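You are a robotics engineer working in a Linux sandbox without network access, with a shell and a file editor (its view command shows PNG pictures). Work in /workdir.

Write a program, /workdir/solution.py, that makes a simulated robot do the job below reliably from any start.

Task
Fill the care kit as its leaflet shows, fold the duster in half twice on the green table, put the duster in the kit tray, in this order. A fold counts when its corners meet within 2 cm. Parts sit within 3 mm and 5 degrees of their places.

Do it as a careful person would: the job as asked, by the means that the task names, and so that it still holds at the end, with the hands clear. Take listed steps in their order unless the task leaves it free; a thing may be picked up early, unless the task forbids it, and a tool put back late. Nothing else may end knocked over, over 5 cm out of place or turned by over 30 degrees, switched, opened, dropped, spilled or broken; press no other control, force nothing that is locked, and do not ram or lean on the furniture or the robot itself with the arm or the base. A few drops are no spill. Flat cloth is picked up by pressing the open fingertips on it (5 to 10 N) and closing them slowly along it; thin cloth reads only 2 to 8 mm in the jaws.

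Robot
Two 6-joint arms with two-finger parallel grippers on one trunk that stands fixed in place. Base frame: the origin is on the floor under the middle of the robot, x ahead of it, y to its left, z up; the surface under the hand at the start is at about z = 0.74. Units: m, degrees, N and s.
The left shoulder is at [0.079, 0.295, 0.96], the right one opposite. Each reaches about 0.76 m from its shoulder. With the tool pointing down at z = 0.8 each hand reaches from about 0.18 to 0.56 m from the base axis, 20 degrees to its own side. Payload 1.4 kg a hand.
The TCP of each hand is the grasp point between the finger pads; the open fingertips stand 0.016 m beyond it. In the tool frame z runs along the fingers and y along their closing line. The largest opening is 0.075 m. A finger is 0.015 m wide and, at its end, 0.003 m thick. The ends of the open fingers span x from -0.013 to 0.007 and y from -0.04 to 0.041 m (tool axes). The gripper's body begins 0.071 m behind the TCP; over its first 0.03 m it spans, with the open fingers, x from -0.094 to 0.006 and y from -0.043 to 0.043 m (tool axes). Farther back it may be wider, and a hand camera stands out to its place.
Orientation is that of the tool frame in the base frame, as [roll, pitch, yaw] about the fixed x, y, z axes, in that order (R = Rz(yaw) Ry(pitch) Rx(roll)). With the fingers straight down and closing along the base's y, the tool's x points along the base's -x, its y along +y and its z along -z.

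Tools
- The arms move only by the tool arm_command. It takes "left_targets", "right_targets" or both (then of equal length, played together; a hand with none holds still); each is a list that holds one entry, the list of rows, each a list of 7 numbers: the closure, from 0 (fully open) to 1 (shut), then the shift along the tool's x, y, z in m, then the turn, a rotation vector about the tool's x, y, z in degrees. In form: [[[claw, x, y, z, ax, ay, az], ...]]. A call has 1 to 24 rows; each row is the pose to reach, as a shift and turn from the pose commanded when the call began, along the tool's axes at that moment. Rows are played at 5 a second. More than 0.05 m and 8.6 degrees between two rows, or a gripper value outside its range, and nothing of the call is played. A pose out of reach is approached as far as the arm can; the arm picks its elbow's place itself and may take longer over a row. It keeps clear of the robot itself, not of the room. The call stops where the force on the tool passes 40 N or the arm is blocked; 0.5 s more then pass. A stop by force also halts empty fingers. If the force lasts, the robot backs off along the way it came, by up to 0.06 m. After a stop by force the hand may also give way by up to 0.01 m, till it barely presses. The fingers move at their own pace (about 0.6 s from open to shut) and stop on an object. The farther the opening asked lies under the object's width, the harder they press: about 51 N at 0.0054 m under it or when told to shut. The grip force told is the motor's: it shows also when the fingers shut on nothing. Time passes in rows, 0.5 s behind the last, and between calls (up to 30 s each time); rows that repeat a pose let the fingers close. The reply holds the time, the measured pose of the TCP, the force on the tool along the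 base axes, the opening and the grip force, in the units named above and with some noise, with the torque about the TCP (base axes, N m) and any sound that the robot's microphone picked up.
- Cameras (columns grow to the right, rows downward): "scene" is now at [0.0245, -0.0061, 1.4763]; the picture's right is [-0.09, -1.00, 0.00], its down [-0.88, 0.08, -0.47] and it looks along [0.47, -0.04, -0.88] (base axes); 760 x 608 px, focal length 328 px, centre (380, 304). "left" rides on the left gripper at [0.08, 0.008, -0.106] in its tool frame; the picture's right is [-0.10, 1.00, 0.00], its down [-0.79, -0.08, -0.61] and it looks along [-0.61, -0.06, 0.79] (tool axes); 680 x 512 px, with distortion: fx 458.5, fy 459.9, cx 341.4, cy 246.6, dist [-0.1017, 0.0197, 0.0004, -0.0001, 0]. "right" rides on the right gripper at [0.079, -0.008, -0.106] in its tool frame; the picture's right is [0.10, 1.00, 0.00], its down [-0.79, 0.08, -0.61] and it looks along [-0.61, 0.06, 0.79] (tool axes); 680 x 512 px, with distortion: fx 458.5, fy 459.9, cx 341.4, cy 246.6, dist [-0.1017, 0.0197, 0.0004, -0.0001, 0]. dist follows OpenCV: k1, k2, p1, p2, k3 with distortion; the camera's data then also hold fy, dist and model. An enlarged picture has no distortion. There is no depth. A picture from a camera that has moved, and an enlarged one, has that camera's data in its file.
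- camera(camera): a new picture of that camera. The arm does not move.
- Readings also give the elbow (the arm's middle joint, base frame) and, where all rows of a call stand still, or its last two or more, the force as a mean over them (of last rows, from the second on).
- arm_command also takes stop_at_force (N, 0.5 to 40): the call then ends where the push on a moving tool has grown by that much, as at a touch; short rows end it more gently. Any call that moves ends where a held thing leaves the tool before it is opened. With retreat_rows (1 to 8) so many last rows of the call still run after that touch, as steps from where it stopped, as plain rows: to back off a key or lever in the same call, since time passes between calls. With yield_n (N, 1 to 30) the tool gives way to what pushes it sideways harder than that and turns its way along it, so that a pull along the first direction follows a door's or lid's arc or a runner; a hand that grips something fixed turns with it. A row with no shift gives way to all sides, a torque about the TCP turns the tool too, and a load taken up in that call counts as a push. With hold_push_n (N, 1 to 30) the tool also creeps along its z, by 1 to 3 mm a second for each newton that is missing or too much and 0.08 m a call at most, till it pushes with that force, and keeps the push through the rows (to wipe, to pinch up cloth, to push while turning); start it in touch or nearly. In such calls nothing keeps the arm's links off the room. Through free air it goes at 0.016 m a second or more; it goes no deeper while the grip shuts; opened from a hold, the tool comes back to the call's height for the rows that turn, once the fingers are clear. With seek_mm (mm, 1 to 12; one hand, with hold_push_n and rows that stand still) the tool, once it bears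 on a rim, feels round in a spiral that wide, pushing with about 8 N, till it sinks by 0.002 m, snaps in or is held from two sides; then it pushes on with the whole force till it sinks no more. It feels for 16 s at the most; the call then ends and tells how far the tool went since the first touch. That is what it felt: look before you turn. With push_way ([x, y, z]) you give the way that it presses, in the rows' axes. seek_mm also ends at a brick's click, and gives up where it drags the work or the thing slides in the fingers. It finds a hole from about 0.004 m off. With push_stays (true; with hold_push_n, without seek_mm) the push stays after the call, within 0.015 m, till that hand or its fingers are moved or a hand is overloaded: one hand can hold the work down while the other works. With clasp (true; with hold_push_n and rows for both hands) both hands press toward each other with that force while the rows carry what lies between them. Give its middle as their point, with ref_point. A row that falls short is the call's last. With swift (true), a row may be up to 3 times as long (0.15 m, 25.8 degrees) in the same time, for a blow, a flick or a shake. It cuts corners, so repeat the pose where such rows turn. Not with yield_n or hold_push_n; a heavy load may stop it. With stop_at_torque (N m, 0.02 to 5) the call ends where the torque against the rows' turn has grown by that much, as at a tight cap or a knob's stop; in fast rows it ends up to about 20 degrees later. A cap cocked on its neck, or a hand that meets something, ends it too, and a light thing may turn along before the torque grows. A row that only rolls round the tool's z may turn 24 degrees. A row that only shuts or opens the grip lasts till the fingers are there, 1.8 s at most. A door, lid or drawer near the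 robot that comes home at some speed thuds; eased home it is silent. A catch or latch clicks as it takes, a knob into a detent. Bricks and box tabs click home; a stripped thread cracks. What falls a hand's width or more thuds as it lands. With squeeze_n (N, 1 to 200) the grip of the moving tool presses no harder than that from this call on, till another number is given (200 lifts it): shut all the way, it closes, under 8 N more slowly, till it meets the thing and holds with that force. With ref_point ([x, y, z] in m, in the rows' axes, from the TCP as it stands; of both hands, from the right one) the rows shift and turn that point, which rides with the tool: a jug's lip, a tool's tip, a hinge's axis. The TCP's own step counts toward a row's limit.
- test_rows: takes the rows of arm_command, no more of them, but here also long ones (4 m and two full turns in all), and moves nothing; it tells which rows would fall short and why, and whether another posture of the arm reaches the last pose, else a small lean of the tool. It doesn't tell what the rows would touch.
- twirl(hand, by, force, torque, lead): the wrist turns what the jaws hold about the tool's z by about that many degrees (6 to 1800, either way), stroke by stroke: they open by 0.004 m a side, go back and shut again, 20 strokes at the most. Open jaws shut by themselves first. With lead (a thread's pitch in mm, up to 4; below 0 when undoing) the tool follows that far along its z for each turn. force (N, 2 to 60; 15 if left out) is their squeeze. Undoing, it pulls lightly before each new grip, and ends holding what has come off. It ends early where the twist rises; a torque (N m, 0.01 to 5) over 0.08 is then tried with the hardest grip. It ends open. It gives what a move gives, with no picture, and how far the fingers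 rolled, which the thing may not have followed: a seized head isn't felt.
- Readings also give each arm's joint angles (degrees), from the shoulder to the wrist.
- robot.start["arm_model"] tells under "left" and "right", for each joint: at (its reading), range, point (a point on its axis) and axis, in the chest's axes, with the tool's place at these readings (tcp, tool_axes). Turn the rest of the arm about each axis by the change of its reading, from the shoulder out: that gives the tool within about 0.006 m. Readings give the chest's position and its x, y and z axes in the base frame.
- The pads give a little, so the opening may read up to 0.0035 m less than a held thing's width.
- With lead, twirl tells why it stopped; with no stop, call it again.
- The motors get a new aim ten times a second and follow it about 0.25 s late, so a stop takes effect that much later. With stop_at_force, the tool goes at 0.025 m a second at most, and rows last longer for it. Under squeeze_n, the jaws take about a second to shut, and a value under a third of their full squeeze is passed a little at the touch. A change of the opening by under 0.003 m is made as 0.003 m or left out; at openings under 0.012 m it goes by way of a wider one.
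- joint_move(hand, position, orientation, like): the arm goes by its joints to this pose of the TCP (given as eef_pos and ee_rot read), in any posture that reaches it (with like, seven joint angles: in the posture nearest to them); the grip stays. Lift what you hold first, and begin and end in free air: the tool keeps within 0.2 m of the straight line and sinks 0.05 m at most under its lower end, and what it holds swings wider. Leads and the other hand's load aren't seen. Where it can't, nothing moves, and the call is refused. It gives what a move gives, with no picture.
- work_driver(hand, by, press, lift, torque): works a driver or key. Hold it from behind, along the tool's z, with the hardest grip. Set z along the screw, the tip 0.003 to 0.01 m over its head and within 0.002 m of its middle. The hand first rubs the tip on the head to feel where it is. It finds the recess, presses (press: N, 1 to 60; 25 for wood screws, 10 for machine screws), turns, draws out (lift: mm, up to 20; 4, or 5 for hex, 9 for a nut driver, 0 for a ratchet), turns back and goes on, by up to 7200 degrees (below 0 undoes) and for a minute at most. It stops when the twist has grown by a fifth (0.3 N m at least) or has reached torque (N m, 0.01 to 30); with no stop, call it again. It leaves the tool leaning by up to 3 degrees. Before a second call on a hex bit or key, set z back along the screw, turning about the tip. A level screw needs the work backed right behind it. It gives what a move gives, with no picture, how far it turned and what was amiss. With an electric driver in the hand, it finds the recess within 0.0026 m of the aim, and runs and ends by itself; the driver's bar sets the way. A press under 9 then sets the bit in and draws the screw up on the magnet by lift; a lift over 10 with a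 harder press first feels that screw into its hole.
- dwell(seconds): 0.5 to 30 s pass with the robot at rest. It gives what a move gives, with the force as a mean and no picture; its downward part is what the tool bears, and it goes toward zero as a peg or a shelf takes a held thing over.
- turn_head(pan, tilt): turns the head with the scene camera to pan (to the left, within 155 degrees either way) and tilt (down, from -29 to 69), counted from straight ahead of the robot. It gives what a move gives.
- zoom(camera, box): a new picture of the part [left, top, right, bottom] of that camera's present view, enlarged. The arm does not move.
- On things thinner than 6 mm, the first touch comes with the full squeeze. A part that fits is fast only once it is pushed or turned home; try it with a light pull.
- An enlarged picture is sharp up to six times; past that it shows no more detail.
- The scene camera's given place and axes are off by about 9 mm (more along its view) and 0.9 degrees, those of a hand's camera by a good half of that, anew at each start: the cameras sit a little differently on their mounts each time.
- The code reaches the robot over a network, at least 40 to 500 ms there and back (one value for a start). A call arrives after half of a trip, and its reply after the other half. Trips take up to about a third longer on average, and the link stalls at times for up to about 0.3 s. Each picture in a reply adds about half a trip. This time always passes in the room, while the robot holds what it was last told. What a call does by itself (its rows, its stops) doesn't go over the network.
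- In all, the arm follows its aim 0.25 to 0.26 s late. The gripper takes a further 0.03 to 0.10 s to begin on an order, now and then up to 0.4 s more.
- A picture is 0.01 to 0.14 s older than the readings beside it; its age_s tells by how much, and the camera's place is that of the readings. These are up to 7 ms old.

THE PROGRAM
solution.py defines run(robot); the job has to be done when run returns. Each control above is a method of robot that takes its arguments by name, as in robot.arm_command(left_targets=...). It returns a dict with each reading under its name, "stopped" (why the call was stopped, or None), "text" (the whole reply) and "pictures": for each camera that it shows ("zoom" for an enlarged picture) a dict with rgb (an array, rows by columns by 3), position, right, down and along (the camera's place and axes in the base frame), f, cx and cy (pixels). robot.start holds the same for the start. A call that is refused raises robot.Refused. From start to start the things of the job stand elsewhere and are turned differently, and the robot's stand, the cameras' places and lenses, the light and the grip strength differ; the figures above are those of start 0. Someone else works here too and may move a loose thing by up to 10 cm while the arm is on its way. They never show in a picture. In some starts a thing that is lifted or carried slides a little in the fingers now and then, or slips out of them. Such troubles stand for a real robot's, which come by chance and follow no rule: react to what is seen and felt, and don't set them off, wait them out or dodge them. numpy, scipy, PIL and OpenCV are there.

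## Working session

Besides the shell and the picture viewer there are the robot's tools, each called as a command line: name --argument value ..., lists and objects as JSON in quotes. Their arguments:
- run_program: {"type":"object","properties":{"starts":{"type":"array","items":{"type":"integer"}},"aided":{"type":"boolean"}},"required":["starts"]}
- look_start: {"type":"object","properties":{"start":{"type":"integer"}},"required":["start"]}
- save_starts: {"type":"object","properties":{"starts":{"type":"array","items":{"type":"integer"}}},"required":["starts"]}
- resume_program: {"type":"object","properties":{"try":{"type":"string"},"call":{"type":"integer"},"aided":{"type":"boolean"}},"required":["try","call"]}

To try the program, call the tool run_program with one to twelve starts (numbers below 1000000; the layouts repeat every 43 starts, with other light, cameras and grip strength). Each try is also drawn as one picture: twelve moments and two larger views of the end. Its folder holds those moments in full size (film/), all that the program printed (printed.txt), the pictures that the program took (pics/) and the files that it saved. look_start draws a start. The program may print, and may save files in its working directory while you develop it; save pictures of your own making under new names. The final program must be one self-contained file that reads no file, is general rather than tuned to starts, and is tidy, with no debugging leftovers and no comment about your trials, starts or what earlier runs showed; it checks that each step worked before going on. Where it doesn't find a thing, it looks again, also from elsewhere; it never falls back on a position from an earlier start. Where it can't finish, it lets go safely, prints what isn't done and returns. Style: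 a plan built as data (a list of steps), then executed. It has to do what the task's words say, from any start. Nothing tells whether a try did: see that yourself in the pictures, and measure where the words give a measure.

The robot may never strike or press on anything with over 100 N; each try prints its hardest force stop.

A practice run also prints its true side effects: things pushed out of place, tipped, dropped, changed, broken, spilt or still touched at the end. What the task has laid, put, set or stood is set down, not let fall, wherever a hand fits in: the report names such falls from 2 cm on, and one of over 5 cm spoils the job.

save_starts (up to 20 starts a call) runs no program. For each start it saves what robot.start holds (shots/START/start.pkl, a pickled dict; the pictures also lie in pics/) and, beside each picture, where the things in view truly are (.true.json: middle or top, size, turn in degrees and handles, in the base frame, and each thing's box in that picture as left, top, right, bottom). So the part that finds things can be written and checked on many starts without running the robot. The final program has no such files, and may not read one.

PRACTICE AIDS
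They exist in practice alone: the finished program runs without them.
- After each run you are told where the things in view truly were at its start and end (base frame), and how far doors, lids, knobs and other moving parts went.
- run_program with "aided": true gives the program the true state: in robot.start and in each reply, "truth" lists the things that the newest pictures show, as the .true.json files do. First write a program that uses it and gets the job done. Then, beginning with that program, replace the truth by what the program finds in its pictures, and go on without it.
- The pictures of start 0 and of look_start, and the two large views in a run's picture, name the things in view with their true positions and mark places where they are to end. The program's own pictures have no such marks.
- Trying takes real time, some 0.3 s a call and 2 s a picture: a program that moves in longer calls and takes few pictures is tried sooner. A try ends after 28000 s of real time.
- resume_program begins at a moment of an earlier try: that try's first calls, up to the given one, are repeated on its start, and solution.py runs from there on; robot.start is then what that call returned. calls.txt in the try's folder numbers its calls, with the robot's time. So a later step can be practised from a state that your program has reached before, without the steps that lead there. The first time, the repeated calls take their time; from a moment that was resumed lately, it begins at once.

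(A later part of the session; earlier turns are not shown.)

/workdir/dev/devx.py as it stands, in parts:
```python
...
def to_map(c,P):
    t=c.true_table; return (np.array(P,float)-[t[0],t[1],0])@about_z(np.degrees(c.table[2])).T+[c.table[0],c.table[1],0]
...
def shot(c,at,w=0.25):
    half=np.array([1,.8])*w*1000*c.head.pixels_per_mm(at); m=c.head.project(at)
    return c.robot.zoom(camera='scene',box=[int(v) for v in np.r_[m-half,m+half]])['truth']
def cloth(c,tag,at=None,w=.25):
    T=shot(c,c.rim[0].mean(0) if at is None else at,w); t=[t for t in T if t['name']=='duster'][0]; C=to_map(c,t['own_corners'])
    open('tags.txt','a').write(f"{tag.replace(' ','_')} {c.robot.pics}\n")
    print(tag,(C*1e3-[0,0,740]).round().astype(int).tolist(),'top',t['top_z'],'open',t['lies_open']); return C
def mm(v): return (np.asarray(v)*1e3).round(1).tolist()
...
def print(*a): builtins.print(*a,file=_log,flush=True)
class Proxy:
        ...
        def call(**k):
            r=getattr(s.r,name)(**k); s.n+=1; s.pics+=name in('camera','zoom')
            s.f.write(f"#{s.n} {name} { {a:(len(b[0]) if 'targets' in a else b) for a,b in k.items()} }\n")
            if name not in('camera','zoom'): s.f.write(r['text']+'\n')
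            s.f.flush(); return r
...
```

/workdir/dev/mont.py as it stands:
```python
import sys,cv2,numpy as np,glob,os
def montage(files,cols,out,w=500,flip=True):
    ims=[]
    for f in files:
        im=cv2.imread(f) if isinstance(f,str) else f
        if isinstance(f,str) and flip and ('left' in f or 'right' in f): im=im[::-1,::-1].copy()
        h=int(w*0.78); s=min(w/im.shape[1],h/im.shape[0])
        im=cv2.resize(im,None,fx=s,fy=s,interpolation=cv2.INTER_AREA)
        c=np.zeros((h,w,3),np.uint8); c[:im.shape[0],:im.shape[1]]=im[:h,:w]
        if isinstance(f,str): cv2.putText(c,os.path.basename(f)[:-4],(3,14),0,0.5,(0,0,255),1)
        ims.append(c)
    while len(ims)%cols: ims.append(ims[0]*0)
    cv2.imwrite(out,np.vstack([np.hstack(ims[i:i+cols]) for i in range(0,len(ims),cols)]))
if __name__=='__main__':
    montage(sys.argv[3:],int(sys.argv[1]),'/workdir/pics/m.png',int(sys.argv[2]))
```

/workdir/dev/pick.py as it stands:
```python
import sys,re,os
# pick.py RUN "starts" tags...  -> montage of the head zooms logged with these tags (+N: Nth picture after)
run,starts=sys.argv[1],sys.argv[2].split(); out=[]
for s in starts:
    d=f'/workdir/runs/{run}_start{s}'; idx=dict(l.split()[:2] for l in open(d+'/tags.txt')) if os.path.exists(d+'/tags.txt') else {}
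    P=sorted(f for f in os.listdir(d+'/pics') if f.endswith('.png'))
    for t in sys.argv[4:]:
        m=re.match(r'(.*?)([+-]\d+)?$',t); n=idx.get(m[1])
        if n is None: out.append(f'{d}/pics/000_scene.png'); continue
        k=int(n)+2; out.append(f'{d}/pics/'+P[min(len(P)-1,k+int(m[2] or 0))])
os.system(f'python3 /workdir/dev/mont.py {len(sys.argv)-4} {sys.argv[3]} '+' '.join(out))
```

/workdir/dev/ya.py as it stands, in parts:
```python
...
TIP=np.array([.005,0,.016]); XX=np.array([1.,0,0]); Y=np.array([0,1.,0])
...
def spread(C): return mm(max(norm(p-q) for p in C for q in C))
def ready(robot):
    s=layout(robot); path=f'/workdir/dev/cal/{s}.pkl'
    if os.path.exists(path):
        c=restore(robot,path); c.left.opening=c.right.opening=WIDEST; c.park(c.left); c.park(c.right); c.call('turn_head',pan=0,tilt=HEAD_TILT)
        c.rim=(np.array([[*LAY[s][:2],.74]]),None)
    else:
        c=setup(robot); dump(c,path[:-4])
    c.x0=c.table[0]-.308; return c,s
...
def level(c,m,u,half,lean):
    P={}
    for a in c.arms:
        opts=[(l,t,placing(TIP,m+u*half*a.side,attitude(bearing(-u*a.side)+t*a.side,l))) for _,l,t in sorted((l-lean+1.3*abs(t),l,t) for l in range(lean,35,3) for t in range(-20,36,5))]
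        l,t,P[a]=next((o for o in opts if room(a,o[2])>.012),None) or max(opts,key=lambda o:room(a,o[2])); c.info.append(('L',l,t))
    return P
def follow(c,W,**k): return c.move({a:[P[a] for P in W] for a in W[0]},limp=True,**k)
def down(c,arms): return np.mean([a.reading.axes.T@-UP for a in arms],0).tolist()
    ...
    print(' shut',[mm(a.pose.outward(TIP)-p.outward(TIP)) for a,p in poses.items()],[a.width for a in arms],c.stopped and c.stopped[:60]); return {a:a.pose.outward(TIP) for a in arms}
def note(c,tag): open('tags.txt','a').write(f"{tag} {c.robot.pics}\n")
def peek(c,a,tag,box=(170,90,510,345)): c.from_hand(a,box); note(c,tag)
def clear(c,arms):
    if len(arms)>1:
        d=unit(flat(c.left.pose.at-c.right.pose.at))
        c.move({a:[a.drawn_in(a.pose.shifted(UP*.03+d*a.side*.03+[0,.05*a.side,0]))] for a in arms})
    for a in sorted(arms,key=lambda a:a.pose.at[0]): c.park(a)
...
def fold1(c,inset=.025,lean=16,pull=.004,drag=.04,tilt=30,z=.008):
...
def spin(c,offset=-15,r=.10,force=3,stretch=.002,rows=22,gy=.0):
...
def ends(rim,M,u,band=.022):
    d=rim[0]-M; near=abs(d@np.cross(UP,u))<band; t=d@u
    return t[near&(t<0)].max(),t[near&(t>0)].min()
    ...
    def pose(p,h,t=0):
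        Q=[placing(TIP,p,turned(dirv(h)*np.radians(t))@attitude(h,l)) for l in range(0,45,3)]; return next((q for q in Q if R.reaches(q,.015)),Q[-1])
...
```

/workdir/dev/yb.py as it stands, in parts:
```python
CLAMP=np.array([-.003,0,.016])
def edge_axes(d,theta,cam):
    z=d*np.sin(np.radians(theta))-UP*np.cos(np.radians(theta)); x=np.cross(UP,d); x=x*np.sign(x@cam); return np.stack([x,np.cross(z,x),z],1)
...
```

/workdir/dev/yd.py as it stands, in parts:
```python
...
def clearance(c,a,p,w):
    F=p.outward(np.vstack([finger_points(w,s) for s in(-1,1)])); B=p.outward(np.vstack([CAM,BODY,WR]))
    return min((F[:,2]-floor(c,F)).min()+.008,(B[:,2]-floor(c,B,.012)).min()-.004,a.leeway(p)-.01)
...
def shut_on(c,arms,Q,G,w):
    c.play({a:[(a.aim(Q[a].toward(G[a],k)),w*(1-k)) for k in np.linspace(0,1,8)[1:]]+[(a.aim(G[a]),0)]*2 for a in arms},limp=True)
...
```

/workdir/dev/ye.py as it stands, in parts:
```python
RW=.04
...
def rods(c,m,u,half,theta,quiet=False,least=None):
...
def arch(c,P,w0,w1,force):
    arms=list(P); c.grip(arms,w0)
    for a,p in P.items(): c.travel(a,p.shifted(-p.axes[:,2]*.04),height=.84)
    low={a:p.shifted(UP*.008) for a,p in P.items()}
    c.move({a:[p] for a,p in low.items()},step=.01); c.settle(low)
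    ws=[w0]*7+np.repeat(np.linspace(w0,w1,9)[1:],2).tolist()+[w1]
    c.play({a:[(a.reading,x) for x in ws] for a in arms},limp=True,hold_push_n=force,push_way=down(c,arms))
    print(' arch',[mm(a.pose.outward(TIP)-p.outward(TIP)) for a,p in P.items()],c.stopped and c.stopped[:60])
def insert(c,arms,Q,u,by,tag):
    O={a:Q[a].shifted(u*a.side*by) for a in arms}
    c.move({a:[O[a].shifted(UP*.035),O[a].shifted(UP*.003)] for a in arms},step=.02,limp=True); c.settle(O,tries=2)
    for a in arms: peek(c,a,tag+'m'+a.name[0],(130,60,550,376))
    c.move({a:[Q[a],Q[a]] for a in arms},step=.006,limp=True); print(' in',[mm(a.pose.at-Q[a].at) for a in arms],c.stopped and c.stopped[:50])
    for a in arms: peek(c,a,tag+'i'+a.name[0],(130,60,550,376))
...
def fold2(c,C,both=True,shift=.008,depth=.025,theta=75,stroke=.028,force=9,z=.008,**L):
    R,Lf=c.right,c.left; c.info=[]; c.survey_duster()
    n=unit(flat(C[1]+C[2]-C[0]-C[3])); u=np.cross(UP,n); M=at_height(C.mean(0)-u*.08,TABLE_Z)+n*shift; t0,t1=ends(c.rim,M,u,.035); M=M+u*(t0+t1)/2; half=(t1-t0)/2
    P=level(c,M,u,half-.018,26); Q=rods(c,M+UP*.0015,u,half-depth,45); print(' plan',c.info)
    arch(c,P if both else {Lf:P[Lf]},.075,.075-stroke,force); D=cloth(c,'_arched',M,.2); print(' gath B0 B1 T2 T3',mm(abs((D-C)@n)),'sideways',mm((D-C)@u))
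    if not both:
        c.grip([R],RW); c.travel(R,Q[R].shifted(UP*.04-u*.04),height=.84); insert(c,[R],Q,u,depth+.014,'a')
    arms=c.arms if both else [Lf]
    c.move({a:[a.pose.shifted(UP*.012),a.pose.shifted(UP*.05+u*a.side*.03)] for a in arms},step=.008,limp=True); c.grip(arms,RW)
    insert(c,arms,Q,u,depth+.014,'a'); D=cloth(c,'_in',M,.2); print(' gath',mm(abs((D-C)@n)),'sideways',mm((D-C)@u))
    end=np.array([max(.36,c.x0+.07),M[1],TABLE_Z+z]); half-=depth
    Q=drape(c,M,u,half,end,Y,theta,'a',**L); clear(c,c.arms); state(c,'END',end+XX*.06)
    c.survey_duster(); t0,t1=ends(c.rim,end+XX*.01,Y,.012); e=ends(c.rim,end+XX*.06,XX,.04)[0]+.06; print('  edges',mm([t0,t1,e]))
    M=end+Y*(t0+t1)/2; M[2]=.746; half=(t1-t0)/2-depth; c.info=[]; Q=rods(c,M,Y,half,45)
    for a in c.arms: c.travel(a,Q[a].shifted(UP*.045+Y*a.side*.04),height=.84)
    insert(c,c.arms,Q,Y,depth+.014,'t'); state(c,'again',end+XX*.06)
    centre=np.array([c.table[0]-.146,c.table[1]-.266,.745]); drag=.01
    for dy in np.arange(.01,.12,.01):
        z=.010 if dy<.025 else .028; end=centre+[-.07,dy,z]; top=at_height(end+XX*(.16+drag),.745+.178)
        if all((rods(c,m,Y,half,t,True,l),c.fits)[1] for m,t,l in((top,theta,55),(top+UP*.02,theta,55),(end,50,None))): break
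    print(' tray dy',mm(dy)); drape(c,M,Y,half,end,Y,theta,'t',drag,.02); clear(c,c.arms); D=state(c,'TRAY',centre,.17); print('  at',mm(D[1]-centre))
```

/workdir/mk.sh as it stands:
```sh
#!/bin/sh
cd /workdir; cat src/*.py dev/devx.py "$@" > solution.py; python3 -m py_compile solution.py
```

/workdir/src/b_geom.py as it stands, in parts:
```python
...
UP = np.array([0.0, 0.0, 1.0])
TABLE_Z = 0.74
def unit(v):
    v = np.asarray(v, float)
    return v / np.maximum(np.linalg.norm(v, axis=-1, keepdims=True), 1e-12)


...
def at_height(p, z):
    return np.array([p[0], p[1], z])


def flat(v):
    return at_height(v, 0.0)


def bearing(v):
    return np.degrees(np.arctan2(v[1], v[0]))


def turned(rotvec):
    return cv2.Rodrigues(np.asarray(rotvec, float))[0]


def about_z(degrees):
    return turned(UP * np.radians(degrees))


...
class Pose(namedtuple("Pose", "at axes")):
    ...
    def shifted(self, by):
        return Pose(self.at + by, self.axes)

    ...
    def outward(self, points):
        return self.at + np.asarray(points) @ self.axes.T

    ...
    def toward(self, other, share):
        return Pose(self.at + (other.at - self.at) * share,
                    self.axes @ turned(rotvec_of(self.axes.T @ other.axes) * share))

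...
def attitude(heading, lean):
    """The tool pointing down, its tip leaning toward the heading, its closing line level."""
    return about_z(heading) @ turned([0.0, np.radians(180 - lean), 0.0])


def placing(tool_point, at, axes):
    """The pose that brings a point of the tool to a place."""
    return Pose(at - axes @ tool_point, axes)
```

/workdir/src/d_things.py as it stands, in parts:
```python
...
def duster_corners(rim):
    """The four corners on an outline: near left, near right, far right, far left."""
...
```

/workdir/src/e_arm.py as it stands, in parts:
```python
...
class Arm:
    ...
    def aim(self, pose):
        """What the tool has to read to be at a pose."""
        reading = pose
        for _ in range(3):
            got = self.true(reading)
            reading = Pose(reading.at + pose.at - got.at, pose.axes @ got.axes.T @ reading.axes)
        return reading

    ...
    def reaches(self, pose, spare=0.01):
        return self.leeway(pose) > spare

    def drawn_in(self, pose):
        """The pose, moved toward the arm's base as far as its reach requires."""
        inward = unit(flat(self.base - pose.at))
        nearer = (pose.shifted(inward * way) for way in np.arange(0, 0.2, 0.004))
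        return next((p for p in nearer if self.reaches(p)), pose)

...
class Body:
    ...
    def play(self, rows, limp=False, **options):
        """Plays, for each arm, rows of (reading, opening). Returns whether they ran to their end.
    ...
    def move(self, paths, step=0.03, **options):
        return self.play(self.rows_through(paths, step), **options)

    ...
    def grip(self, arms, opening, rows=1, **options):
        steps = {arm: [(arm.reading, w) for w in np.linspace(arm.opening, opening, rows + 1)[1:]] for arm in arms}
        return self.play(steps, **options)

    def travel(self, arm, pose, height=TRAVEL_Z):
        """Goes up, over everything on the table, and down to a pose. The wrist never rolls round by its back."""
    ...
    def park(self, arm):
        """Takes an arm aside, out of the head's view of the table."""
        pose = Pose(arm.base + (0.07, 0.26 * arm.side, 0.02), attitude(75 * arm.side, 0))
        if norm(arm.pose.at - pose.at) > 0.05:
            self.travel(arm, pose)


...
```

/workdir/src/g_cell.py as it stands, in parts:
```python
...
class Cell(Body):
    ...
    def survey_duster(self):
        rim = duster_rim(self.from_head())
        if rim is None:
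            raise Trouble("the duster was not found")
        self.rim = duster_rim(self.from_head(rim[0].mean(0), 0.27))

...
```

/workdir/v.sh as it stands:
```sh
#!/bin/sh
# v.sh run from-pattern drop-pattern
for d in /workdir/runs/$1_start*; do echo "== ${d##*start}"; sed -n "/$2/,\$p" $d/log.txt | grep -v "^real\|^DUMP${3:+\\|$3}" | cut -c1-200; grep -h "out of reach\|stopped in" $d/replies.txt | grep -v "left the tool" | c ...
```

```bash
cd /workdir && ls -t dev/*.py | head -40 | tr '\n' ' '; echo; grep -l "scoop" dev/x*.py | tr '\n' ' '; echo; cat dev/xf.py | cut -c1-260; for d in runs/030_start*; do echo "== $d"; sed -n '/turned/,$p' $d/log.txt | grep -v "^real\|^DUMP" | cut -c1-150 | sed -n '3,12p'; done | head -40
```

```text
dev/t33.py dev/y1.py dev/ye.py dev/yd.py dev/yc.py dev/t32.py dev/ya.py dev/yb.py dev/pick.py dev/devx.py dev/x23.py dev/xl.py dev/x22.py dev/xk.py dev/x21.py dev/xj.py dev/x20.py dev/xi.py dev/x19.py dev/xh.py dev/x18.py dev/xg.py dev/t31.py dev/xe.py dev/x17.py dev/xf.py dev/xd.py dev/x16.py dev/x15.py dev/x14.py dev/x13.py dev/t30.py dev/x12.py dev/x11.py dev/x10.py dev/x9.py dev/t25.py dev/t24.py dev/t23.py dev/t22.py 
dev/xe.py dev/xf.py dev/xg.py dev/xh.py dev/xi.py dev/xl.py 
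def scoop(c,a,E,u,theta=52,w=.03,reach=.02,floor=TABLE_Z,gap=.0,peek=True,rise=.004):
    c.grip([a],w); th=np.radians(theta)
    P=placing(CLAMP,at_height(E+u*(reach+w/2*np.cos(th)),floor+gap+(w/2+.0035)*np.sin(th)),scoop_axes(u*-a.side,theta*-a.side)); out=P.shifted(-u*(reach+.012))
    if norm(a.pose.at-P.at)>.12: c.travel(a,out.shifted(UP*.035),height=.84)
    c.move({a:[out.shifted(UP*.035),out.shifted(UP*.003)]},step=.02); c.settle({a:out},tries=2)
    c.move({a:[P,P]},step=.006); print(' in',mm(a.pose.at-P.at),c.stopped); peek and c.from_hand(a,(130,60,550,376))
    Q=P.shifted(UP*rise); c.play({a:[(a.aim(P.toward(Q,min(1,2*k))),w*(1-k)) for k in np.linspace(0,1,8)[1:]]+[(a.aim(Q),0)]*2},limp=True); print(' scooped',a.width,mm(a.pose.at-Q.at)); return a.pose
def rise_off(c,a,u): c.move({a:[a.pose.shifted(UP*.012),a.pose.shifted(UP*.05-u*.02)]},step=.008,limp=True)
def fold4(c,theta=52,stroke=.024,tilt=20,force=12,reach=.02,z=.008,drag=.06,L=.165,lean=16,w0=.075,ia=.022,ic=.028,left='scoop',pull=.01,off=0.,top_z=.175,w=.03,dzr=.01,rl=.012):
    C=cloth(c,'turned'); M,u,t0,t1=strip_frame(c,np.array([0,1.,0])); n=np.cross(UP,u); R,Lf=c.right,c.left; h=bearing(u); M=M-n*off
    got=arch(c,{R:tip_pose(M+u*(t0+ia),h,lean)},{R:(w0,w0-stroke)},force); rise_off(c,R,u)
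    D=cloth(c,'arched'); print(' gath',mm([[abs((D[i]-C[i])@n) for i in(0,1)],[abs((D[i]-C[i])@n) for i in(3,2)]]))
    P=scoop(c,R,got[R]-u*ia,u,theta,w,reach)
    if left=='pinch': arch(c,{Lf:tip_pose(M+u*(t1-ic),h+180,lean)},{Lf:(.037,0)},force)
    else: PL=scoop(c,Lf,M+u*t1,-u,theta,.04,rl)
    D=cloth(c,'scooped',M,.18)
    tips={R:P.outward(CLAMP),Lf:Lf.pose.outward(TIP) if left=='pinch' else PL.outward(CLAMP)}; half=norm(flat(tips[R]-tips[Lf]))/2; M=at_height((tips[R]+tips[Lf])/2,TABLE_Z); print(' half',mm(half))
    way=np.array([-1.,0,0]); end=np.array([max(.30,c.table[0]-.308+.04),M[1],TABLE_Z+z]); top=end-way*(L+drag)+UP*(top_z-z)
    track=[(M+UP*.03,h,0),((M+UP*top_z)*.7+top*.3,h,tilt*.5),(top,90,tilt*.7),((top+end-way*.02)/2-UP*drag*.2,90,tilt*.8),(end-way*.02+UP*.006,90,tilt),(end,90,tilt)]
    W=[];I=[]
    for i,(m,hh,t) in enumerate(track):
        d=dirv(hh)*(half+pull*(1 if i else .5)); up=UP*(dzr if i<4 else .003); th=theta if i<4 else 42
        for t in np.arange(t,50,3):
            T=turned(np.cross(UP,dirv(hh+90))*np.radians(t))
            Q={R:placing(CLAMP,m-d+up,T@scoop_axes(unit(d),th)),Lf:placing(TIP,m+d,T@attitude(hh+180,lean)) if left=='pinch' else placing(CLAMP,m+d+up,T@scoop_axes(unit(d),-th))}
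            if min(a.leeway(p) for a,p in Q.items())>.012: break
        W.append(Q); I.append((round(t),[round(room(c,a,p)*1e3) for a,p in Q.items()]))
    print(' plan',I)
    follow(c,W[:2],step=.02); c.call('dwell',seconds=.5); cloth(c,'f2 up',M+UP*.08,.18); follow(c,W[2:3],step=.02); follow(c,W[3:4],step=.012); cloth(c,'f2 half',M,.18)
    follow(c,W[4:],step=.012); C=cloth(c,'f2 laid',end-way*.08,.16); print(' laid SPREAD',spread(C),mm((C-C.mean(0))[:,:2]))
    unscoop(c,R,u,Lf if left=='pinch' else None); left=='pinch' or unscoop(c,Lf,-u)
    clear(c,c.arms); C=cloth(c,'fold2',end-way*.08,.14); print('SPREAD',spread(C),mm((C-C.mean(0))[:,:2])); return C
def stage1(robot):
    s=layout(robot); c=setup(robot); facing1(c,tilt=30,sign=-1,inset=.025,lean=16,pull=.004,drag=.04,x=.175); spin3(c); return c,[0,8,30,26,20,28].index(s)
== runs/030_start0
VAR {}
turned [[585, -21, 1], [266, -50, 1], [260, -49, 1], [579, -24, 1]] top 0.757 open 0.52
strip [-85.3, 71.5, 326.0, 320.1] skew 6
 pressed [[0.0, 0.2, -2.1]] ridge [[0.8, 1.3, -2.2]] [0.0498]
arched [[573, -32, 1], [280, -57, 1], [275, -57, 1], [567, -33, 1]] top 0.759 open 0.51
 gath [[14.0, 13.3], [13.8, 14.2]]
 in [0.2, 0.0, 0.6] None
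 scooped 0.0022 [0.8, -0.6, -1.5]
 in [-0.5, 4.3, 0.4] None
 scooped 0.002 [0.7, -3.1, -3.1]
== runs/030_start20
VAR {'drag': 0.1, 'top_z': 0.15, 'stroke': 0.027, 'reach': 0.025}
turned [[585, -44, 1], [267, -69, 1], [260, -68, 1], [578, -47, 2]] top 0.757 open 0.51
strip [-84.6, 71.2, 325.0, 318.2] skew 6
 pressed [[0.5, 0.6, -2.4]] ridge [[0.4, 2.1, -2.2]] [0.0473]
arched [[570, -57, 1], [279, -76, 1], [272, -75, 1], [563, -59, 2]] top 0.765 open 0.5
 gath [[16.3, 12.2], [16.2, 12.2]]
 in [0.5, 2.2, 1.2] None
 scooped 0.0019 [1.1, -0.7, -2.0]
 in [-1.0, -1.3, 0.5] None
 scooped 0.0017 [-0.3, 0.2, -2.3]
== runs/030_start26
VAR {'left': 'pinch', 'stroke': 0.03}
turned [[592, -64, 1], [274, -90, 1], [268, -88, 1], [584, -66, 2]] top 0.758 open 0.52
strip [-83.6, 71.0, 323.5, 318.5] skew 6
 pressed [[-0.1, 0.5, -0.9]] ridge [[0.2, 1.2, -1.0]] [0.0434]
arched [[574, -77, 1], [288, -97, 1], [281, -96, 1], [566, -79, 2]] top 0.763 open 0.49
 gath [[19.2, 13.2], [19.1, 12.1]]
 in [-1.0, 0.4, 0.5] None
 scooped 0.002 [0.2, -0.6, -1.3]
 pressed [[0.0, 0.3, -1.5]] ridge [[2.1, -3.0, -1.4]] [0.0016]
scooped [[577, -59, 1], [279, -81, 1], [284, -79, 2], [559, -62, 2]] top 0.776 open 0.42
== runs/030_start28
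VAR {'left': 'pinch', 'pull': 0.016, 'reach': 0.028}
turned [[591, -40, 1], [272, -62, 1], [267, -62, 1], [584, -40, 2]] top 0.756 open 0.52
strip [-84.2, 71.9, 324.5, 319.2] skew 6
 pressed [[-1.6, -0.2, -1.8]] ridge [[0.3, 2.1, -1.7]] [0.0511]
arched [[579, -48, 1], [286, -69, 1], [281, -70, 2], [573, -48, 2]] top 0.759 open 0.5
 gath [[12.8, 13.2], [11.8, 13.1]]
```

```bash
cd /workdir
cat > dev/yf.py <<'E'
def press(c,a,spots,heading,w=.045,force=5,lean=10,tag='p',at=None):
    c.grip([a],w)
    for i,p in enumerate(spots):
        Q=next(q for q in (placing(TIP,at_height(p,TABLE_Z),attitude(heading(p) if callable(heading) else heading,l)) for l in range(lean,50,3)) if a.reaches(q,.012))
        if i==0: c.travel(a,Q.shifted(UP*.045),height=.84)
        c.move({a:[Q.shifted(UP*.04),Q.shifted(UP*.022)]},step=.02,limp=True); c.move({a:[Q.shifted(UP*.008)]},step=.005,limp=True)
        c.grip([a],w,7,hold_push_n=force,push_way=down(c,[a]),limp=True); z=a.pose.outward(TIP)-at_height(p,TABLE_Z)
        c.move({a:[a.pose.shifted(UP*.04)]},step=.012,limp=True)
        D=cloth(c,f'_{tag}{i}',at,.17); E=D-D[1]; print('  ',tag,i,mm(z),'top',c.top,'S',spread(D),'T2',mm(E[2])[:2],'T3-B0',mm(D[3]-D[0])[:2],'B0',mm(E[0])[:2])
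    return D
_cloth=cloth
def cloth(c,tag,at=None,w=.25):
    T=shot(c,c.rim[0].mean(0) if at is None else at,w); t=[t for t in T if t['name']=='duster'][0]; C=to_map(c,t['own_corners']); c.top=round((t['top_z']-.74)*1e3)
    open('tags.txt','a').write(f"{tag.replace(' ','_')} {c.robot.pics}\n")
    if tag[0]!='_': print(tag,(C*1e3-[0,0,740]).round().astype(int).tolist(),'top',c.top)
    return C
def state(c,tag,at,w=.15):
    D=cloth(c,'_'+tag,at,w); E=D-D[1]; print(' ',tag,'top',c.top,'S',spread(D),'T2',mm(E[2])[:2],'T3-B0',mm(D[3]-D[0])[:2],'B0',mm(E[0])); return D
def jaw(a,at,u,theta,rho=0,tau=0):
    return placing(CLAMP,at,turned(-u*np.radians(rho))@edge_axes(about_z(a.side*tau)@(-u*a.side),theta,-XX))
def jaws(c,m,u,half,theta,rho,quiet=False):
    P={}; info=[]
    for a in c.arms:
        best=None
        for _,t,r,tau in sorted((abs(t-theta)+abs(r-rho)+.7*abs(tau),t,r,tau) for t in range(30,theta+16,5) for r in range(-10,41,5) for tau in range(0,41,10)):
            p=jaw(a,m+u*half*a.side,u,t,r,tau); k=clearance(c,a,p,0)
            if best is None or k>best[0]: best=k,t,r,tau,p
            if k>0: break
        P[a]=best[4]; info+=[best[1:4]]+([round(best[0]*1e3)] if best[0]<0 else [])
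    if not quiet: c.info.append(tuple(info))
    return P
def fold2(c,C,iron=True,shift=.008,depth=.02,stroke=.028,force=9,theta=60,rho=20,drag=.04,pull=.004,order='12'):
    R,Lf=c.right,c.left; c.info=[]; c.survey_duster()
    n=unit(flat(C[1]+C[2]-C[0]-C[3])); u=np.cross(UP,n); M=at_height(C.mean(0)-u*.08,TABLE_Z); t0,t1=ends(c.rim,M,u,.035)
    if iron:
        C=press(c,R,[M+u*(t0+.008)+n*d for d in(0,-.07,.07)],bearing(u),tag='iron',at=M,lean=20); c.park(R); c.survey_duster()
        n=unit(flat(C[1]+C[2]-C[0]-C[3])); u=np.cross(UP,n); M=at_height(C.mean(0)-u*.08,TABLE_Z); t0,t1=ends(c.rim,M,u,.035); cloth(c,'ironed',M,.2)
    M=M+n*shift+u*(t0+t1)/2; half=(t1-t0)/2
    P=level(c,M,u,half-.018,26); Q=rods(c,M+UP*.0015,u,half-depth,45); print(' half',mm(half),'plan',c.info)
    arch(c,P,.075,.075-stroke,force); D=cloth(c,'_arched',M,.2); print(' gath B0 B1 T2 T3',mm(abs((D-C)@n)),'top',c.top)
    c.move({a:[a.pose.shifted(UP*.012),a.pose.shifted(UP*.05+u*a.side*.03)] for a in c.arms},step=.008,limp=True); c.grip(c.arms,RW)
    insert(c,c.arms,Q,u,depth+.014,'a'); half-=depth
    G={a:placing(CLAMP,at_height(M+u*half*a.side,TABLE_Z+.010),Q[a].axes) for a in c.arms}; shut_on(c,c.arms,Q,G,RW)
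    D=cloth(c,'_in',M,.2); print(' gath',mm(abs((D-C)@n)),[a.width for a in c.arms]); peek(c,Lf,'held',(130,60,550,376))
    end=np.array([max(.36,c.x0+.07),M[1],TABLE_Z+.008]); top=at_height(end+XX*(.16+drag),TABLE_Z+.178); c.info=[]; half+=pull
    J=lambda m,u,t,r:jaws(c,m,u,half,t,r)
    follow(c,[J(M+UP*.04,u,50,0),J(M+UP*.12,u,theta,0),J(top,Y,theta,0)],step=.015); c.call('dwell',seconds=.5)
    D=cloth(c,'_hang',top-UP*.08,.2); print('  hang z',mm(D[:,2]-top[2]),'y',mm((D-top)@Y)); peek(c,Lf,'hangl',(130,60,550,376))
    E=J(end,Y,45,rho); follow(c,[J((top+end+XX*.02)/2-UP*drag*.2,Y,55,rho),J(end+XX*.02+UP*.008,Y,45,rho),E],step=.012); print('  plan',c.info[-3:]); at=end+XX*.06; state(c,'laid',at)
    w=.03; O={a:p.shifted(p.axes[:,1]*np.sign(p.axes[2,1])*w*.42) for a,p in E.items()}
    c.play({a:[(a.aim(E[a].toward(O[a],s)),w*s) for s in(.25,.5,.75,1,1)] for a in E},limp=True)
    c.move({a:[a.drawn_in(p.shifted(Y*a.side*d+UP*e)) for d,e in((.02,.004),(.042,.014),(.05,.05))] for a,p in O.items()},step=.006,limp=True); clear(c,c.arms); state(c,'END',at)
    for k in order:
        c.survey_duster(); K=duster_corners(c.rim); mid=at_height(K.mean(0),TABLE_Z)
        if k=='1':
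            t0=ends(c.rim,mid,Y,.03)[0]; press(c,R,[mid+Y*(t0+.008)+XX*d for d in(.035,-.035)],90,.035,tag='c1',at=at,lean=20); c.park(R)
        else:
            t0=ends(c.rim,mid,XX,.05)[0]; press(c,R,[mid+XX*(t0+.009)+Y*d for d in(-.05,0,.05)],0,.025,tag='c2',at=at,lean=10); c.park(R)
        state(c,'after'+k,at)
E
cat > dev/y1.py <<'E'
def experiment(robot):
    c,s=ready(robot); fold1(c); C=spin(c,gy=.015)
    J={0:{},10:dict(shift=.014,order='21'),14:dict(shift=.008,depth=.015,order='21'),28:dict(iron=False),29:dict(iron=False,shift=.014,order='21'),8:dict(shift=0,rho=30)}[s]; print('VAR',J)
    fold2(c,C,**J)
E
./mk.sh dev/ya.py dev/yb.py dev/yd.py dev/ye.py dev/yf.py dev/y1.py
```

```text
(no output)
```

run_program --starts '[0,10,14,28,29,8]' --aided true

```text
start 0: the program ran to its end; ended at 214 s after 129 calls; force stops 0; side effects: none; picture: runs/046_start0/film.png
truly, at the start (base frame, m): polish tin middle [0.356, 0.335, 0.755], turned 120.0 degrees; oil bottle middle [0.445, 0.283, 0.779], turned 68.0 degrees; buffing brush middle [0.637, 0.288, 0.759], turned 42.0 degrees; filler stick middle [0.701, 0.227, 0.765], turned -64.0 degrees; filler stick middle [0.264, 0.264, 0.765], turned -78.0 degrees; duster middle [0.423, 0.032, 0.74], its own corners [[0.253, 0.196, 0.741], [0.262, -0.128, 0.741], [0.585, -0.125, 0.741], [0.576, 0.198, 0.741]], 100% lying open; green table top [0.535, -0.02, 0.74], turned -90.0 degrees; kit tray top [0.389, -0.286, 0.745], turned -90.0 degrees; kit tray middle [0.43, -0.286, 0.753], turned -90.0 degrees
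truly, at the end (base frame, m): polish tin middle [0.356, 0.335, 0.755], turned 120.0 degrees; oil bottle middle [0.445, 0.283, 0.779], turned 68.0 degrees; buffing brush middle [0.637, 0.288, 0.759], turned 42.0 degrees; filler stick middle [0.701, 0.227, 0.765], turned -64.0 degrees; filler stick middle [0.264, 0.264, 0.765], turned -78.0 degrees; duster middle [0.395, -0.005, 0.744], its own corners [[0.49, 0.005, 0.741], [0.496, 0.055, 0.741], [0.504, 0.056, 0.741], [0.459, 0.047, 0.741]], 31% lying open; green table top [0.535, -0.02, 0.74], turned -90.0 degrees; kit tray top [0.389, -0.286, 0.745], turned -90.0 degrees

start 10: the program ran to its end; ended at 218 s after 129 calls; force stops 0; side effects: none; picture: runs/046_start10/film.png
truly, at the start (base frame, m): polish tin middle [0.428, 0.342, 0.755], turned -80.0 degrees; oil bottle middle [0.648, 0.422, 0.779], turned -50.0 degrees; buffing brush middle [0.514, 0.308, 0.759], turned -131.0 degrees; filler stick middle [0.561, 0.388, 0.765], turned 73.0 degrees; filler stick middle [0.338, 0.396, 0.765], turned 82.0 degrees; duster middle [0.489, 0.084, 0.74], its own corners [[0.312, 0.242, 0.741], [0.333, -0.081, 0.741], [0.655, -0.067, 0.741], [0.635, 0.256, 0.741]], 100% lying open; green table top [0.585, 0.03, 0.74], turned -90.0 degrees; kit tray top [0.439, -0.236, 0.745], turned -90.0 degrees; kit tray middle [0.48, -0.236, 0.753], turned -90.0 degrees
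truly, at the end (base frame, m): polish tin middle [0.428, 0.342, 0.755], turned -80.0 degrees; oil bottle middle [0.648, 0.422, 0.779], turned -50.0 degrees; buffing brush middle [0.514, 0.308, 0.759], turned -131.0 degrees; filler stick middle [0.561, 0.388, 0.765], turned 73.0 degrees; filler stick middle [0.338, 0.396, 0.765], turned 82.0 degrees; duster middle [0.426, 0.008, 0.746], its own corners [[0.522, 0.036, 0.741], [0.532, -0.089, 0.742], [0.484, 0.123, 0.741], [0.463, 0.095, 0.741]], 35% lying open; green table top [0.585, 0.03, 0.74], turned -90.0 degrees; kit tray top [0.439, -0.236, 0.745], turned -90.0 degrees

start 14: the program ran to its end; ended at 220 s after 128 calls; force stops 0; side effects: none; picture: runs/046_start14/film.png
truly, at the start (base frame, m): polish tin middle [0.423, 0.418, 0.755], turned 28.0 degrees; oil bottle middle [0.679, 0.383, 0.779], turned -144.0 degrees; buffing brush middle [0.544, 0.39, 0.759], turned 39.0 degrees; filler stick middle [0.738, 0.304, 0.765], turned 170.0 degrees; filler stick middle [0.523, 0.318, 0.765], turned 159.0 degrees; duster middle [0.537, 0.109, 0.74], its own corners [[0.358, 0.264, 0.741], [0.383, -0.058, 0.741], [0.705, -0.04, 0.741], [0.68, 0.282, 0.741]], 100% lying open; green table top [0.635, 0.03, 0.74], turned -90.0 degrees; kit tray top [0.489, -0.236, 0.745], turned -90.0 degrees; kit tray middle [0.53, -0.236, 0.753], turned -90.0 degrees
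truly, at the end (base frame, m): polish tin middle [0.423, 0.418, 0.755], turned 28.0 degrees; oil bottle middle [0.679, 0.383, 0.779], turned -144.0 degrees; buffing brush middle [0.544, 0.39, 0.759], turned 39.0 degrees; filler stick middle [0.738, 0.304, 0.765], turned 170.0 degrees; filler stick middle [0.523, 0.318, 0.765], turned 159.0 degrees; duster middle [0.444, 0.069, 0.744], its own corners [[0.524, 0.132, 0.741], [0.533, 0.139, 0.741], [0.543, 0.137, 0.742], [0.488, 0.149, 0.741]], 29% lying open; green table top [0.635, 0.03, 0.74], turned -90.0 degrees; kit tray top [0.489, -0.236, 0.745], turned -90.0 degrees

start 28: the program ran to its end; ended at 189 s after 107 calls; force stops 0; side effects: none; picture: runs/046_start28/film.png
truly, at the start (base frame, m): polish tin middle [0.632, 0.287, 0.755], turned 166.0 degrees; oil bottle middle [0.336, 0.251, 0.779], turned -75.0 degrees; buffing brush middle [0.282, 0.401, 0.759], turned -177.0 degrees; filler stick middle [0.551, 0.331, 0.765], turned 133.0 degrees; filler stick middle [0.334, 0.373, 0.765], turned -18.0 degrees; duster middle [0.435, 0.049, 0.74], its own corners [[0.238, 0.181, 0.741], [0.303, -0.136, 0.741], [0.621, -0.077, 0.741], [0.556, 0.239, 0.741]], 100% lying open; green table top [0.535, -0.02, 0.74], turned -90.0 degrees; kit tray top [0.389, -0.286, 0.745], turned -90.0 degrees; kit tray middle [0.43, -0.286, 0.753], turned -90.0 degrees
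truly, at the end (base frame, m): polish tin middle [0.632, 0.287, 0.755], turned 166.0 degrees; oil bottle middle [0.336, 0.251, 0.779], turned -75.0 degrees; buffing brush middle [0.282, 0.401, 0.759], turned -177.0 degrees; filler stick middle [0.551, 0.331, 0.765], turned 133.0 degrees; filler stick middle [0.334, 0.373, 0.765], turned -18.0 degrees; duster middle [0.392, 0.042, 0.744], its own corners [[0.473, 0.109, 0.741], [0.492, 0.1, 0.741], [0.487, 0.109, 0.741], [0.445, 0.114, 0.741]], 29% lying open; green table top [0.535, -0.02, 0.74], turned -90.0 degrees; kit tray top [0.389, -0.286, 0.745], turned -90.0 degrees

start 29: the program ran to its end; ended at 192 s after 108 calls; force stops 0; side effects: none; picture: runs/046_start29/film.png
truly, at the start (base frame, m): polish tin middle [0.556, 0.252, 0.755], turned -106.0 degrees; oil bottle middle [0.402, 0.236, 0.779], turned -160.0 degrees; buffing brush middle [0.468, 0.302, 0.759], turned -52.0 degrees; filler stick middle [0.468, 0.389, 0.765], turned -61.0 degrees; filler stick middle [0.609, 0.331, 0.765], turned 7.0 degrees; duster middle [0.549, 0.019, 0.74], its own corners [[0.373, 0.178, 0.741], [0.391, -0.145, 0.741], [0.714, -0.133, 0.741], [0.696, 0.189, 0.741]], 100% lying open; green table top [0.635, -0.02, 0.74], turned -90.0 degrees; kit tray top [0.489, -0.286, 0.745], turned -90.0 degrees; kit tray middle [0.53, -0.286, 0.753], turned -90.0 degrees
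truly, at the end (base frame, m): polish tin middle [0.556, 0.252, 0.755], turned -106.0 degrees; oil bottle middle [0.402, 0.236, 0.779], turned -160.0 degrees; buffing brush middle [0.468, 0.302, 0.759], turned -52.0 degrees; filler stick middle [0.468, 0.389, 0.765], turned -61.0 degrees; filler stick middle [0.609, 0.331, 0.765], turned 7.0 degrees; duster middle [0.489, -0.047, 0.747], its own corners [[0.483, -0.047, 0.741], [0.59, -0.053, 0.741], [0.578, -0.057, 0.742], [0.482, -0.039, 0.741]], 25% lying open; green table top [0.635, -0.02, 0.74], turned -90.0 degrees; kit tray top [0.489, -0.286, 0.745], turned -90.0 degrees

start 8: the program ran to its end; ended at 234 s after 128 calls; force stops 0; side effects: none; picture: runs/046_start8/film.png
truly, at the start (base frame, m): polish tin middle [0.301, 0.248, 0.755], turned 179.0 degrees; oil bottle middle [0.621, 0.328, 0.779], turned 78.0 degrees; buffing brush middle [0.386, 0.275, 0.759], turned 40.0 degrees; filler stick middle [0.478, 0.333, 0.765], turned -32.0 degrees; filler stick middle [0.456, 0.285, 0.765], turned -167.0 degrees; duster middle [0.434, 0.024, 0.74], its own corners [[0.269, 0.193, 0.741], [0.268, -0.131, 0.741], [0.591, -0.137, 0.741], [0.592, 0.186, 0.741]], 100% lying open; green table top [0.535, -0.02, 0.74], turned -90.0 degrees; kit tray top [0.389, -0.286, 0.745], turned -90.0 degrees; kit tray middle [0.43, -0.286, 0.753], turned -90.0 degrees
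truly, at the end (base frame, m): polish tin middle [0.301, 0.248, 0.755], turned 179.0 degrees; oil bottle middle [0.621, 0.328, 0.779], turned 78.0 degrees; buffing brush middle [0.386, 0.275, 0.759], turned 40.0 degrees; filler stick middle [0.478, 0.333, 0.765], turned -32.0 degrees; filler stick middle [0.456, 0.285, 0.765], turned -167.0 degrees; duster middle [0.405, -0.048, 0.746], its own corners [[0.481, -0.131, 0.741], [0.54, -0.06, 0.743], [0.442, 0.083, 0.741], [0.417, 0.062, 0.741]], 36% lying open; green table top [0.535, -0.02, 0.74], turned -90.0 degrees; kit tray top [0.389, -0.286, 0.745], turned -90.0 degrees
```

```bash
cd /workdir && ./v.sh 046 '^VAR' ' arch \| in \|plan\|^ironed' | cut -c1-150; python3 dev/pick.py 046 "0 14 28 10" 330 _iron2 _arched held hangl _laid _END
```

```text
== 0
VAR {}
   iron 0 [0.4, 0.0, -1.8] top 13 S 324.6 T2 [2.0, -1.0] T3-B0 [7.1, -5.9] B0 [-321.5, 25.5]
   iron 1 [0.4, -2.0, -1.6] top 13 S 324.6 T2 [2.0, -1.0] T3-B0 [7.1, -5.9] B0 [-321.5, 25.5]
   iron 2 [-0.8, 0.2, -1.2] top 13 S 324.6 T2 [2.0, -1.0] T3-B0 [7.1, -5.9] B0 [-321.5, 25.5]
 gath B0 B1 T2 T3 [16.1, 13.2, 12.1, 16.0] top 26
 gath [15.9, 15.3, 14.2, 15.9] [0.0025, 0.002]
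  hang z [-160.0, -124.0, -113.0, -130.0] y [29.5, 66.4, 69.4, 49.7]
  laid top 48 S 51.2 T2 [1.9, 4.0] T3-B0 [-40.5, 29.3] B0 [6.8, -46.9, 0.0]
  END top 30 S 51.7 T2 [8.0, 1.1] T3-B0 [-31.7, 39.5] B0 [-4.2, -49.1, 0.0]
   c1 0 [0.2, 1.7, -1.0] top 26 S 51.7 T2 [8.0, 1.1] T3-B0 [-31.7, 39.5] B0 [-4.2, -49.1]
   c1 1 [0.9, -2.7, -1.1] top 22 S 52.6 T2 [8.0, 2.1] T3-B0 [-31.7, 39.5] B0 [-4.2, -49.1]
  after1 top 22 S 52.6 T2 [8.0, 2.1] T3-B0 [-31.7, 39.5] B0 [-4.2, -49.1, 0.0]
   c2 0 [-0.1, 1.5, -1.1] top 21 S 52.6 T2 [8.0, 2.1] T3-B0 [-31.7, 39.5] B0 [-4.2, -49.1]
   c2 1 [-0.0, 0.9, -1.3] top 21 S 51.9 T2 [8.0, 1.1] T3-B0 [-30.7, 40.5] B0 [-5.2, -49.1]
   c2 2 [0.2, -0.5, -1.7] top 22 S 52.9 T2 [8.0, 1.1] T3-B0 [-31.7, 41.5] B0 [-5.1, -50.1]
  after2 top 22 S 52.9 T2 [8.0, 1.1] T3-B0 [-31.7, 41.5] B0 [-5.1, -50.1, 0.0]
== 10
VAR {'shift': 0.014, 'order': '21'}
   iron 0 [1.4, 2.5, -0.1] top 15 S 323.6 T2 [3.0, 1.0] T3-B0 [7.0, -5.0] B0 [-320.1, 17.9]
   iron 1 [0.5, -0.2, -0.2] top 15 S 323.6 T2 [3.0, 1.0] T3-B0 [7.0, -5.0] B0 [-320.1, 17.9]
   iron 2 [0.7, 1.3, -0.3] top 15 S 323.4 T2 [3.0, 0.0] T3-B0 [7.0, -5.0] B0 [-320.1, 14.9]
 gath B0 B1 T2 T3 [14.9, 13.1, 13.0, 15.9] top 28
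 gath [9.9, 8.1, 7.0, 10.9] [0.0019, 0.0019]
  hang z [-177.0, -177.0, -112.0, -140.0] y [-16.7, -83.0, 68.1, 60.6]
  laid top 40 S 204.5 T2 [-48.3, 198.7] T3-B0 [-25.3, 47.8] B0 [-43.8, 124.7, -1.0]
  END top 46 S 205.0 T2 [-54.3, 197.7] T3-B0 [-29.3, 46.8] B0 [-44.8, 123.7, -1.0]
   c2 0 [1.4, 0.7, 0.1] top 36 S 205.9 T2 [-54.3, 198.7] T3-B0 [-29.3, 47.8] B0 [-44.8, 123.7]
   c2 1 [-0.8, -1.0, -0.5] top 35 S 205.7 T2 [-53.3, 198.7] T3-B0 [-29.3, 47.8] B0 [-44.8, 123.7]
   c2 2 [-0.3, 0.1, -0.5] top 35 S 205.7 T2 [-53.3, 198.7] T3-B0 [-29.3, 47.8] B0 [-44.8, 123.7]
  after2 top 35 S 205.7 T2 [-53.3, 198.7] T3-B0 [-29.3, 47.8] B0 [-44.8, 123.7, 0.0]
   c1 0 [0.7, 0.1, 0.6] top 34 S 209.4 T2 [-56.3, 201.6] T3-B0 [-59.4, 58.6] B0 [-17.8, 115.9]
   c1 1 [0.7, 1.1, 0.6] top 30 S 217.4 T2 [-49.4, 211.7] T3-B0 [-59.4, 58.6] B0 [-10.8, 124.9]
  after1 top 30 S 217.4 T2 [-49.4, 211.7] T3-B0 [-59.4, 58.6] B0 [-10.8, 124.9, -1.0]
== 14
VAR {'shift': 0.008, 'depth': 0.015, 'order': '21'}
   iron 0 [0.3, -0.2, -2.1] top 15 S 333.5 T2 [15.0, -10.0] T3-B0 [12.0, -4.0] B0 [-318.0, 9.1]
   iron 1 [0.0, 0.6, -1.6] top 15 S 333.5 T2 [15.0, -10.0] T3-B0 [12.0, -5.0] B0 [-318.0, 9.1]
   iron 2 [0.0, 3.7, -1.9] top 15 S 333.4 T2 [15.0, -11.0] T3-B0 [12.0, -4.0] B0 [-318.0, 6.1]
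 gath B0 B1 T2 T3 [15.0, 10.0, 11.0, 17.0] top 22
 gath [12.0, 3.0, 4.0, 19.9] [0.0024, 0.0016]
  hang z [-159.0, -124.0, -122.0, -124.0] y [80.1, 78.1, 82.1, 85.1]
  laid top 29 S 58.4 T2 [10.0, -1.0] T3-B0 [-37.0, 12.0] B0 [-11.0, -6.0, 0.0]
  END top 31 S 57.5 T2 [9.0, -2.0] T3-B0 [-35.0, 16.0] B0 [-12.0, -5.0, 0.0]
   c2 0 [-0.1, -0.9, -0.6] top 30 S 56.3 T2 [10.0, -2.0] T3-B0 [-35.0, 16.0] B0 [-10.0, -6.0]
   c2 1 [0.3, -1.6, -1.2] top 29 S 55.3 T2 [10.0, -2.0] T3-B0 [-35.0, 16.0] B0 [-9.0, -6.0]
   c2 2 [-0.8, 0.6, -0.3] top 26 S 57.5 T2 [10.0, -2.0] T3-B0 [-37.0, 17.0] B0 [-9.0, -6.0]
  after2 top 26 S 57.5 T2 [10.0, -2.0] T3-B0 [-37.0, 17.0] B0 [-9.0, -6.0, 0.0]
   c1 0 [-0.7, 0.3, -1.0] top 22 S 56.3 T2 [10.0, -2.0] T3-B0 [-36.0, 17.0] B0 [-9.0, -7.0]
   c1 1 [-1.0, 0.1, -0.9] top 19 S 56.3 T2 [10.0, -2.0] T3-B0 [-36.0, 17.0] B0 [-9.0, -7.0]
  after1 top 19 S 56.3 T2 [10.0, -2.0] T3-B0 [-36.0, 17.0] B0 [-9.0, -7.0, 0.0]
== 28
VAR {'iron': False}
 gath B0 B1 T2 T3 [14.0, 12.1, 11.0, 15.0] top 25
 gath [10.9, 13.4, 10.4, 16.7] [0.0025, 0.0016]
  hang z [-138.0, -118.0, -101.0, -121.0] y [92.5, 76.5, 88.5, 90.6]
  laid top 38 S 45.2 T2 [-10.0, 12.0] T3-B0 [-27.0, 0.0] B0 [-18.0, 4.0, 0.0]
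  END top 29 S 46.6 T2 [-6.0, 13.0] T3-B0 [-27.0, 6.0] B0 [-18.0, 6.0, 0.0]
   c1 0 [-0.1, -0.3, 1.0] top 29 S 46.6 T2 [-6.0, 13.0] T3-B0 [-27.0, 6.0] B0 [-18.0, 6.0]
   c1 1 [-1.4, 0.6, 0.6] top 27 S 48.1 T2 [-2.0, 6.0] T3-B0 [-27.0, 6.0] B0 [-19.0, 8.0]
  after1 top 27 S 48.1 T2 [-2.0, 6.0] T3-B0 [-27.0, 6.0] B0 [-19.0, 8.0, 0.0]
   c2 0 [0.9, -0.7, 0.3] top 27 S 48.1 T2 [-2.0, 6.0] T3-B0 [-27.0, 6.0] B0 [-19.0, 8.0]
   c2 1 [0.2, -0.4, -0.0] top 26 S 48.1 T2 [-2.0, 6.0] T3-B0 [-27.0, 6.0] B0 [-19.0, 8.0]
   c2 2 [1.1, -0.5, 0.2] top 21 S 49.0 T2 [-5.0, 9.0] T3-B0 [-28.0, 5.0] B0 [-19.0, 9.0]
  after2 top 21 S 49.0 T2 [-5.0, 9.0] T3-B0 [-28.0, 5.0] B0 [-19.0, 9.0, 0.0]
== 29
VAR {'iron': False, 'shift': 0.014, 'order': '21'}
 gath B0 B1 T2 T3 [16.0, 12.1, 12.2, 18.0] top 26
 gath [14.0, 15.2, 15.3, 16.0] [0.0341, 0.0343]
  hang z [-177.0, -177.0, -176.0, -176.0] y [-50.0, -14.5, -18.5, -40.8]
  laid top 34 S 110.8 T2 [-12.9, -5.2] T3-B0 [-1.1, 8.0] B0 [-109.1, 3.7, 0.0]
  END top 34 S 110.8 T2 [-14.0, -4.2] T3-B0 [-1.1, 8.0] B0 [-109.1, 3.7, 0.0]
   c2 0 [0.8, 0.3, -1.2] top 35 S 110.2 T2 [-14.0, -4.2] T3-B0 [-1.1, 8.0] B0 [-108.1, 6.7]
   c2 1 [-0.2, -0.5, -1.0] top 35 S 110.2 T2 [-13.9, -5.2] T3-B0 [-1.1, 8.0] B0 [-108.1, 6.7]
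   c2 2 [2.2, 1.4, -1.4] top 35 S 109.2 T2 [-14.0, -4.2] T3-B0 [-1.1, 8.0] B0 [-107.1, 6.7]
  after2 top 35 S 109.2 T2 [-14.0, -4.2] T3-B0 [-1.1, 8.0] B0 [-107.1, 6.7, 0.0]
   c1 0 [-0.6, 0.4, -0.0] top 26 S 109.0 T2 [-12.0, -3.1] T3-B0 [-1.1, 8.0] B0 [-107.1, 5.7]
   c1 1 [0.1, 0.0, -0.8] top 26 S 108.9 T2 [-12.0, -4.1] T3-B0 [-1.1, 8.0] B0 [-107.1, 4.7]
  after1 top 26 S 108.9 T2 [-12.0, -4.1] T3-B0 [-1.1, 8.0] B0 [-107.1, 4.7, 0.0]
left hand out of reach, approached as far as the arm can: row 4 (row 4: the arm can't take that pose from this posture; short by 0
left hand out of reach, approached as far as the arm can: row 1 (row 1: the arm can't take that pose from this posture; short by 0
left hand out of reach, approached as far as the arm can: row 2 (row 2: the arm can't take that pose from this posture; short by 0
== 8
VAR {'shift': 0, 'rho': 30}
   iron 0 [0.7, 2.6, -0.0] top 15 S 322.3 T2 [1.0, -0.0] T3-B0 [8.0, -6.0] B0 [-320.9, 14.7]
   iron 1 [0.5, 0.4, -0.5] top 15 S 322.3 T2 [1.0, -0.0] T3-B0 [8.0, -6.0] B0 [-320.9, 14.7]
   iron 2 [0.9, 2.2, -0.0] top 15 S 322.2 T2 [1.0, -1.0] T3-B0 [9.0, -5.0] B0 [-320.9, 11.7]
 gath B0 B1 T2 T3 [16.0, 12.0, 9.0, 15.0] top 26
 gath [11.9, 9.1, 5.1, 16.8] [0.0018, 0.0018]
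  hang z [-177.0, -177.0, -110.0, -114.0] y [-80.0, -33.2, 94.5, 58.8]
  laid top 42 S 225.0 T2 [-68.2, 149.4] T3-B0 [-24.9, 198.1] B0 [-72.4, -75.6, -3.0]
  END top 42 S 213.1 T2 [-94.2, 142.5] T3-B0 [-50.0, 193.3] B0 [-65.4, -68.7, -2.0]
   c1 0 [-0.7, -0.7, 0.4] top 43 S 215.2 T2 [-97.2, 141.5] T3-B0 [-57.0, 193.3] B0 [-61.4, -70.7]
   c1 1 [0.4, -1.0, -0.9] top 43 S 215.2 T2 [-97.2, 141.5] T3-B0 [-57.0, 193.3] B0 [-61.4, -70.7]
  after1 top 43 S 215.2 T2 [-97.2, 141.5] T3-B0 [-57.0, 193.3] B0 [-61.4, -70.7, -3.0]
   c2 0 [1.5, 1.3, 0.7] top 42 S 216.7 T2 [-100.2, 142.5] T3-B0 [-60.0, 193.3] B0 [-61.4, -70.7]
   c2 1 [-0.5, -1.1, -0.5] top 31 S 217.7 T2 [-98.2, 143.5] T3-B0 [-62.0, 193.3] B0 [-59.4, -70.7]
   c2 2 [0.9, 1.1, -0.1] top 31 S 217.5 T2 [-97.2, 143.5] T3-B0 [-63.0, 193.3] B0 [-59.4, -70.7]
  after2 top 31 S 217.5 T2 [-97.2, 143.5] T3-B0 [-63.0, 193.3] B0 [-59.4, -70.7, -2.0]
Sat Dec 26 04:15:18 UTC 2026
```

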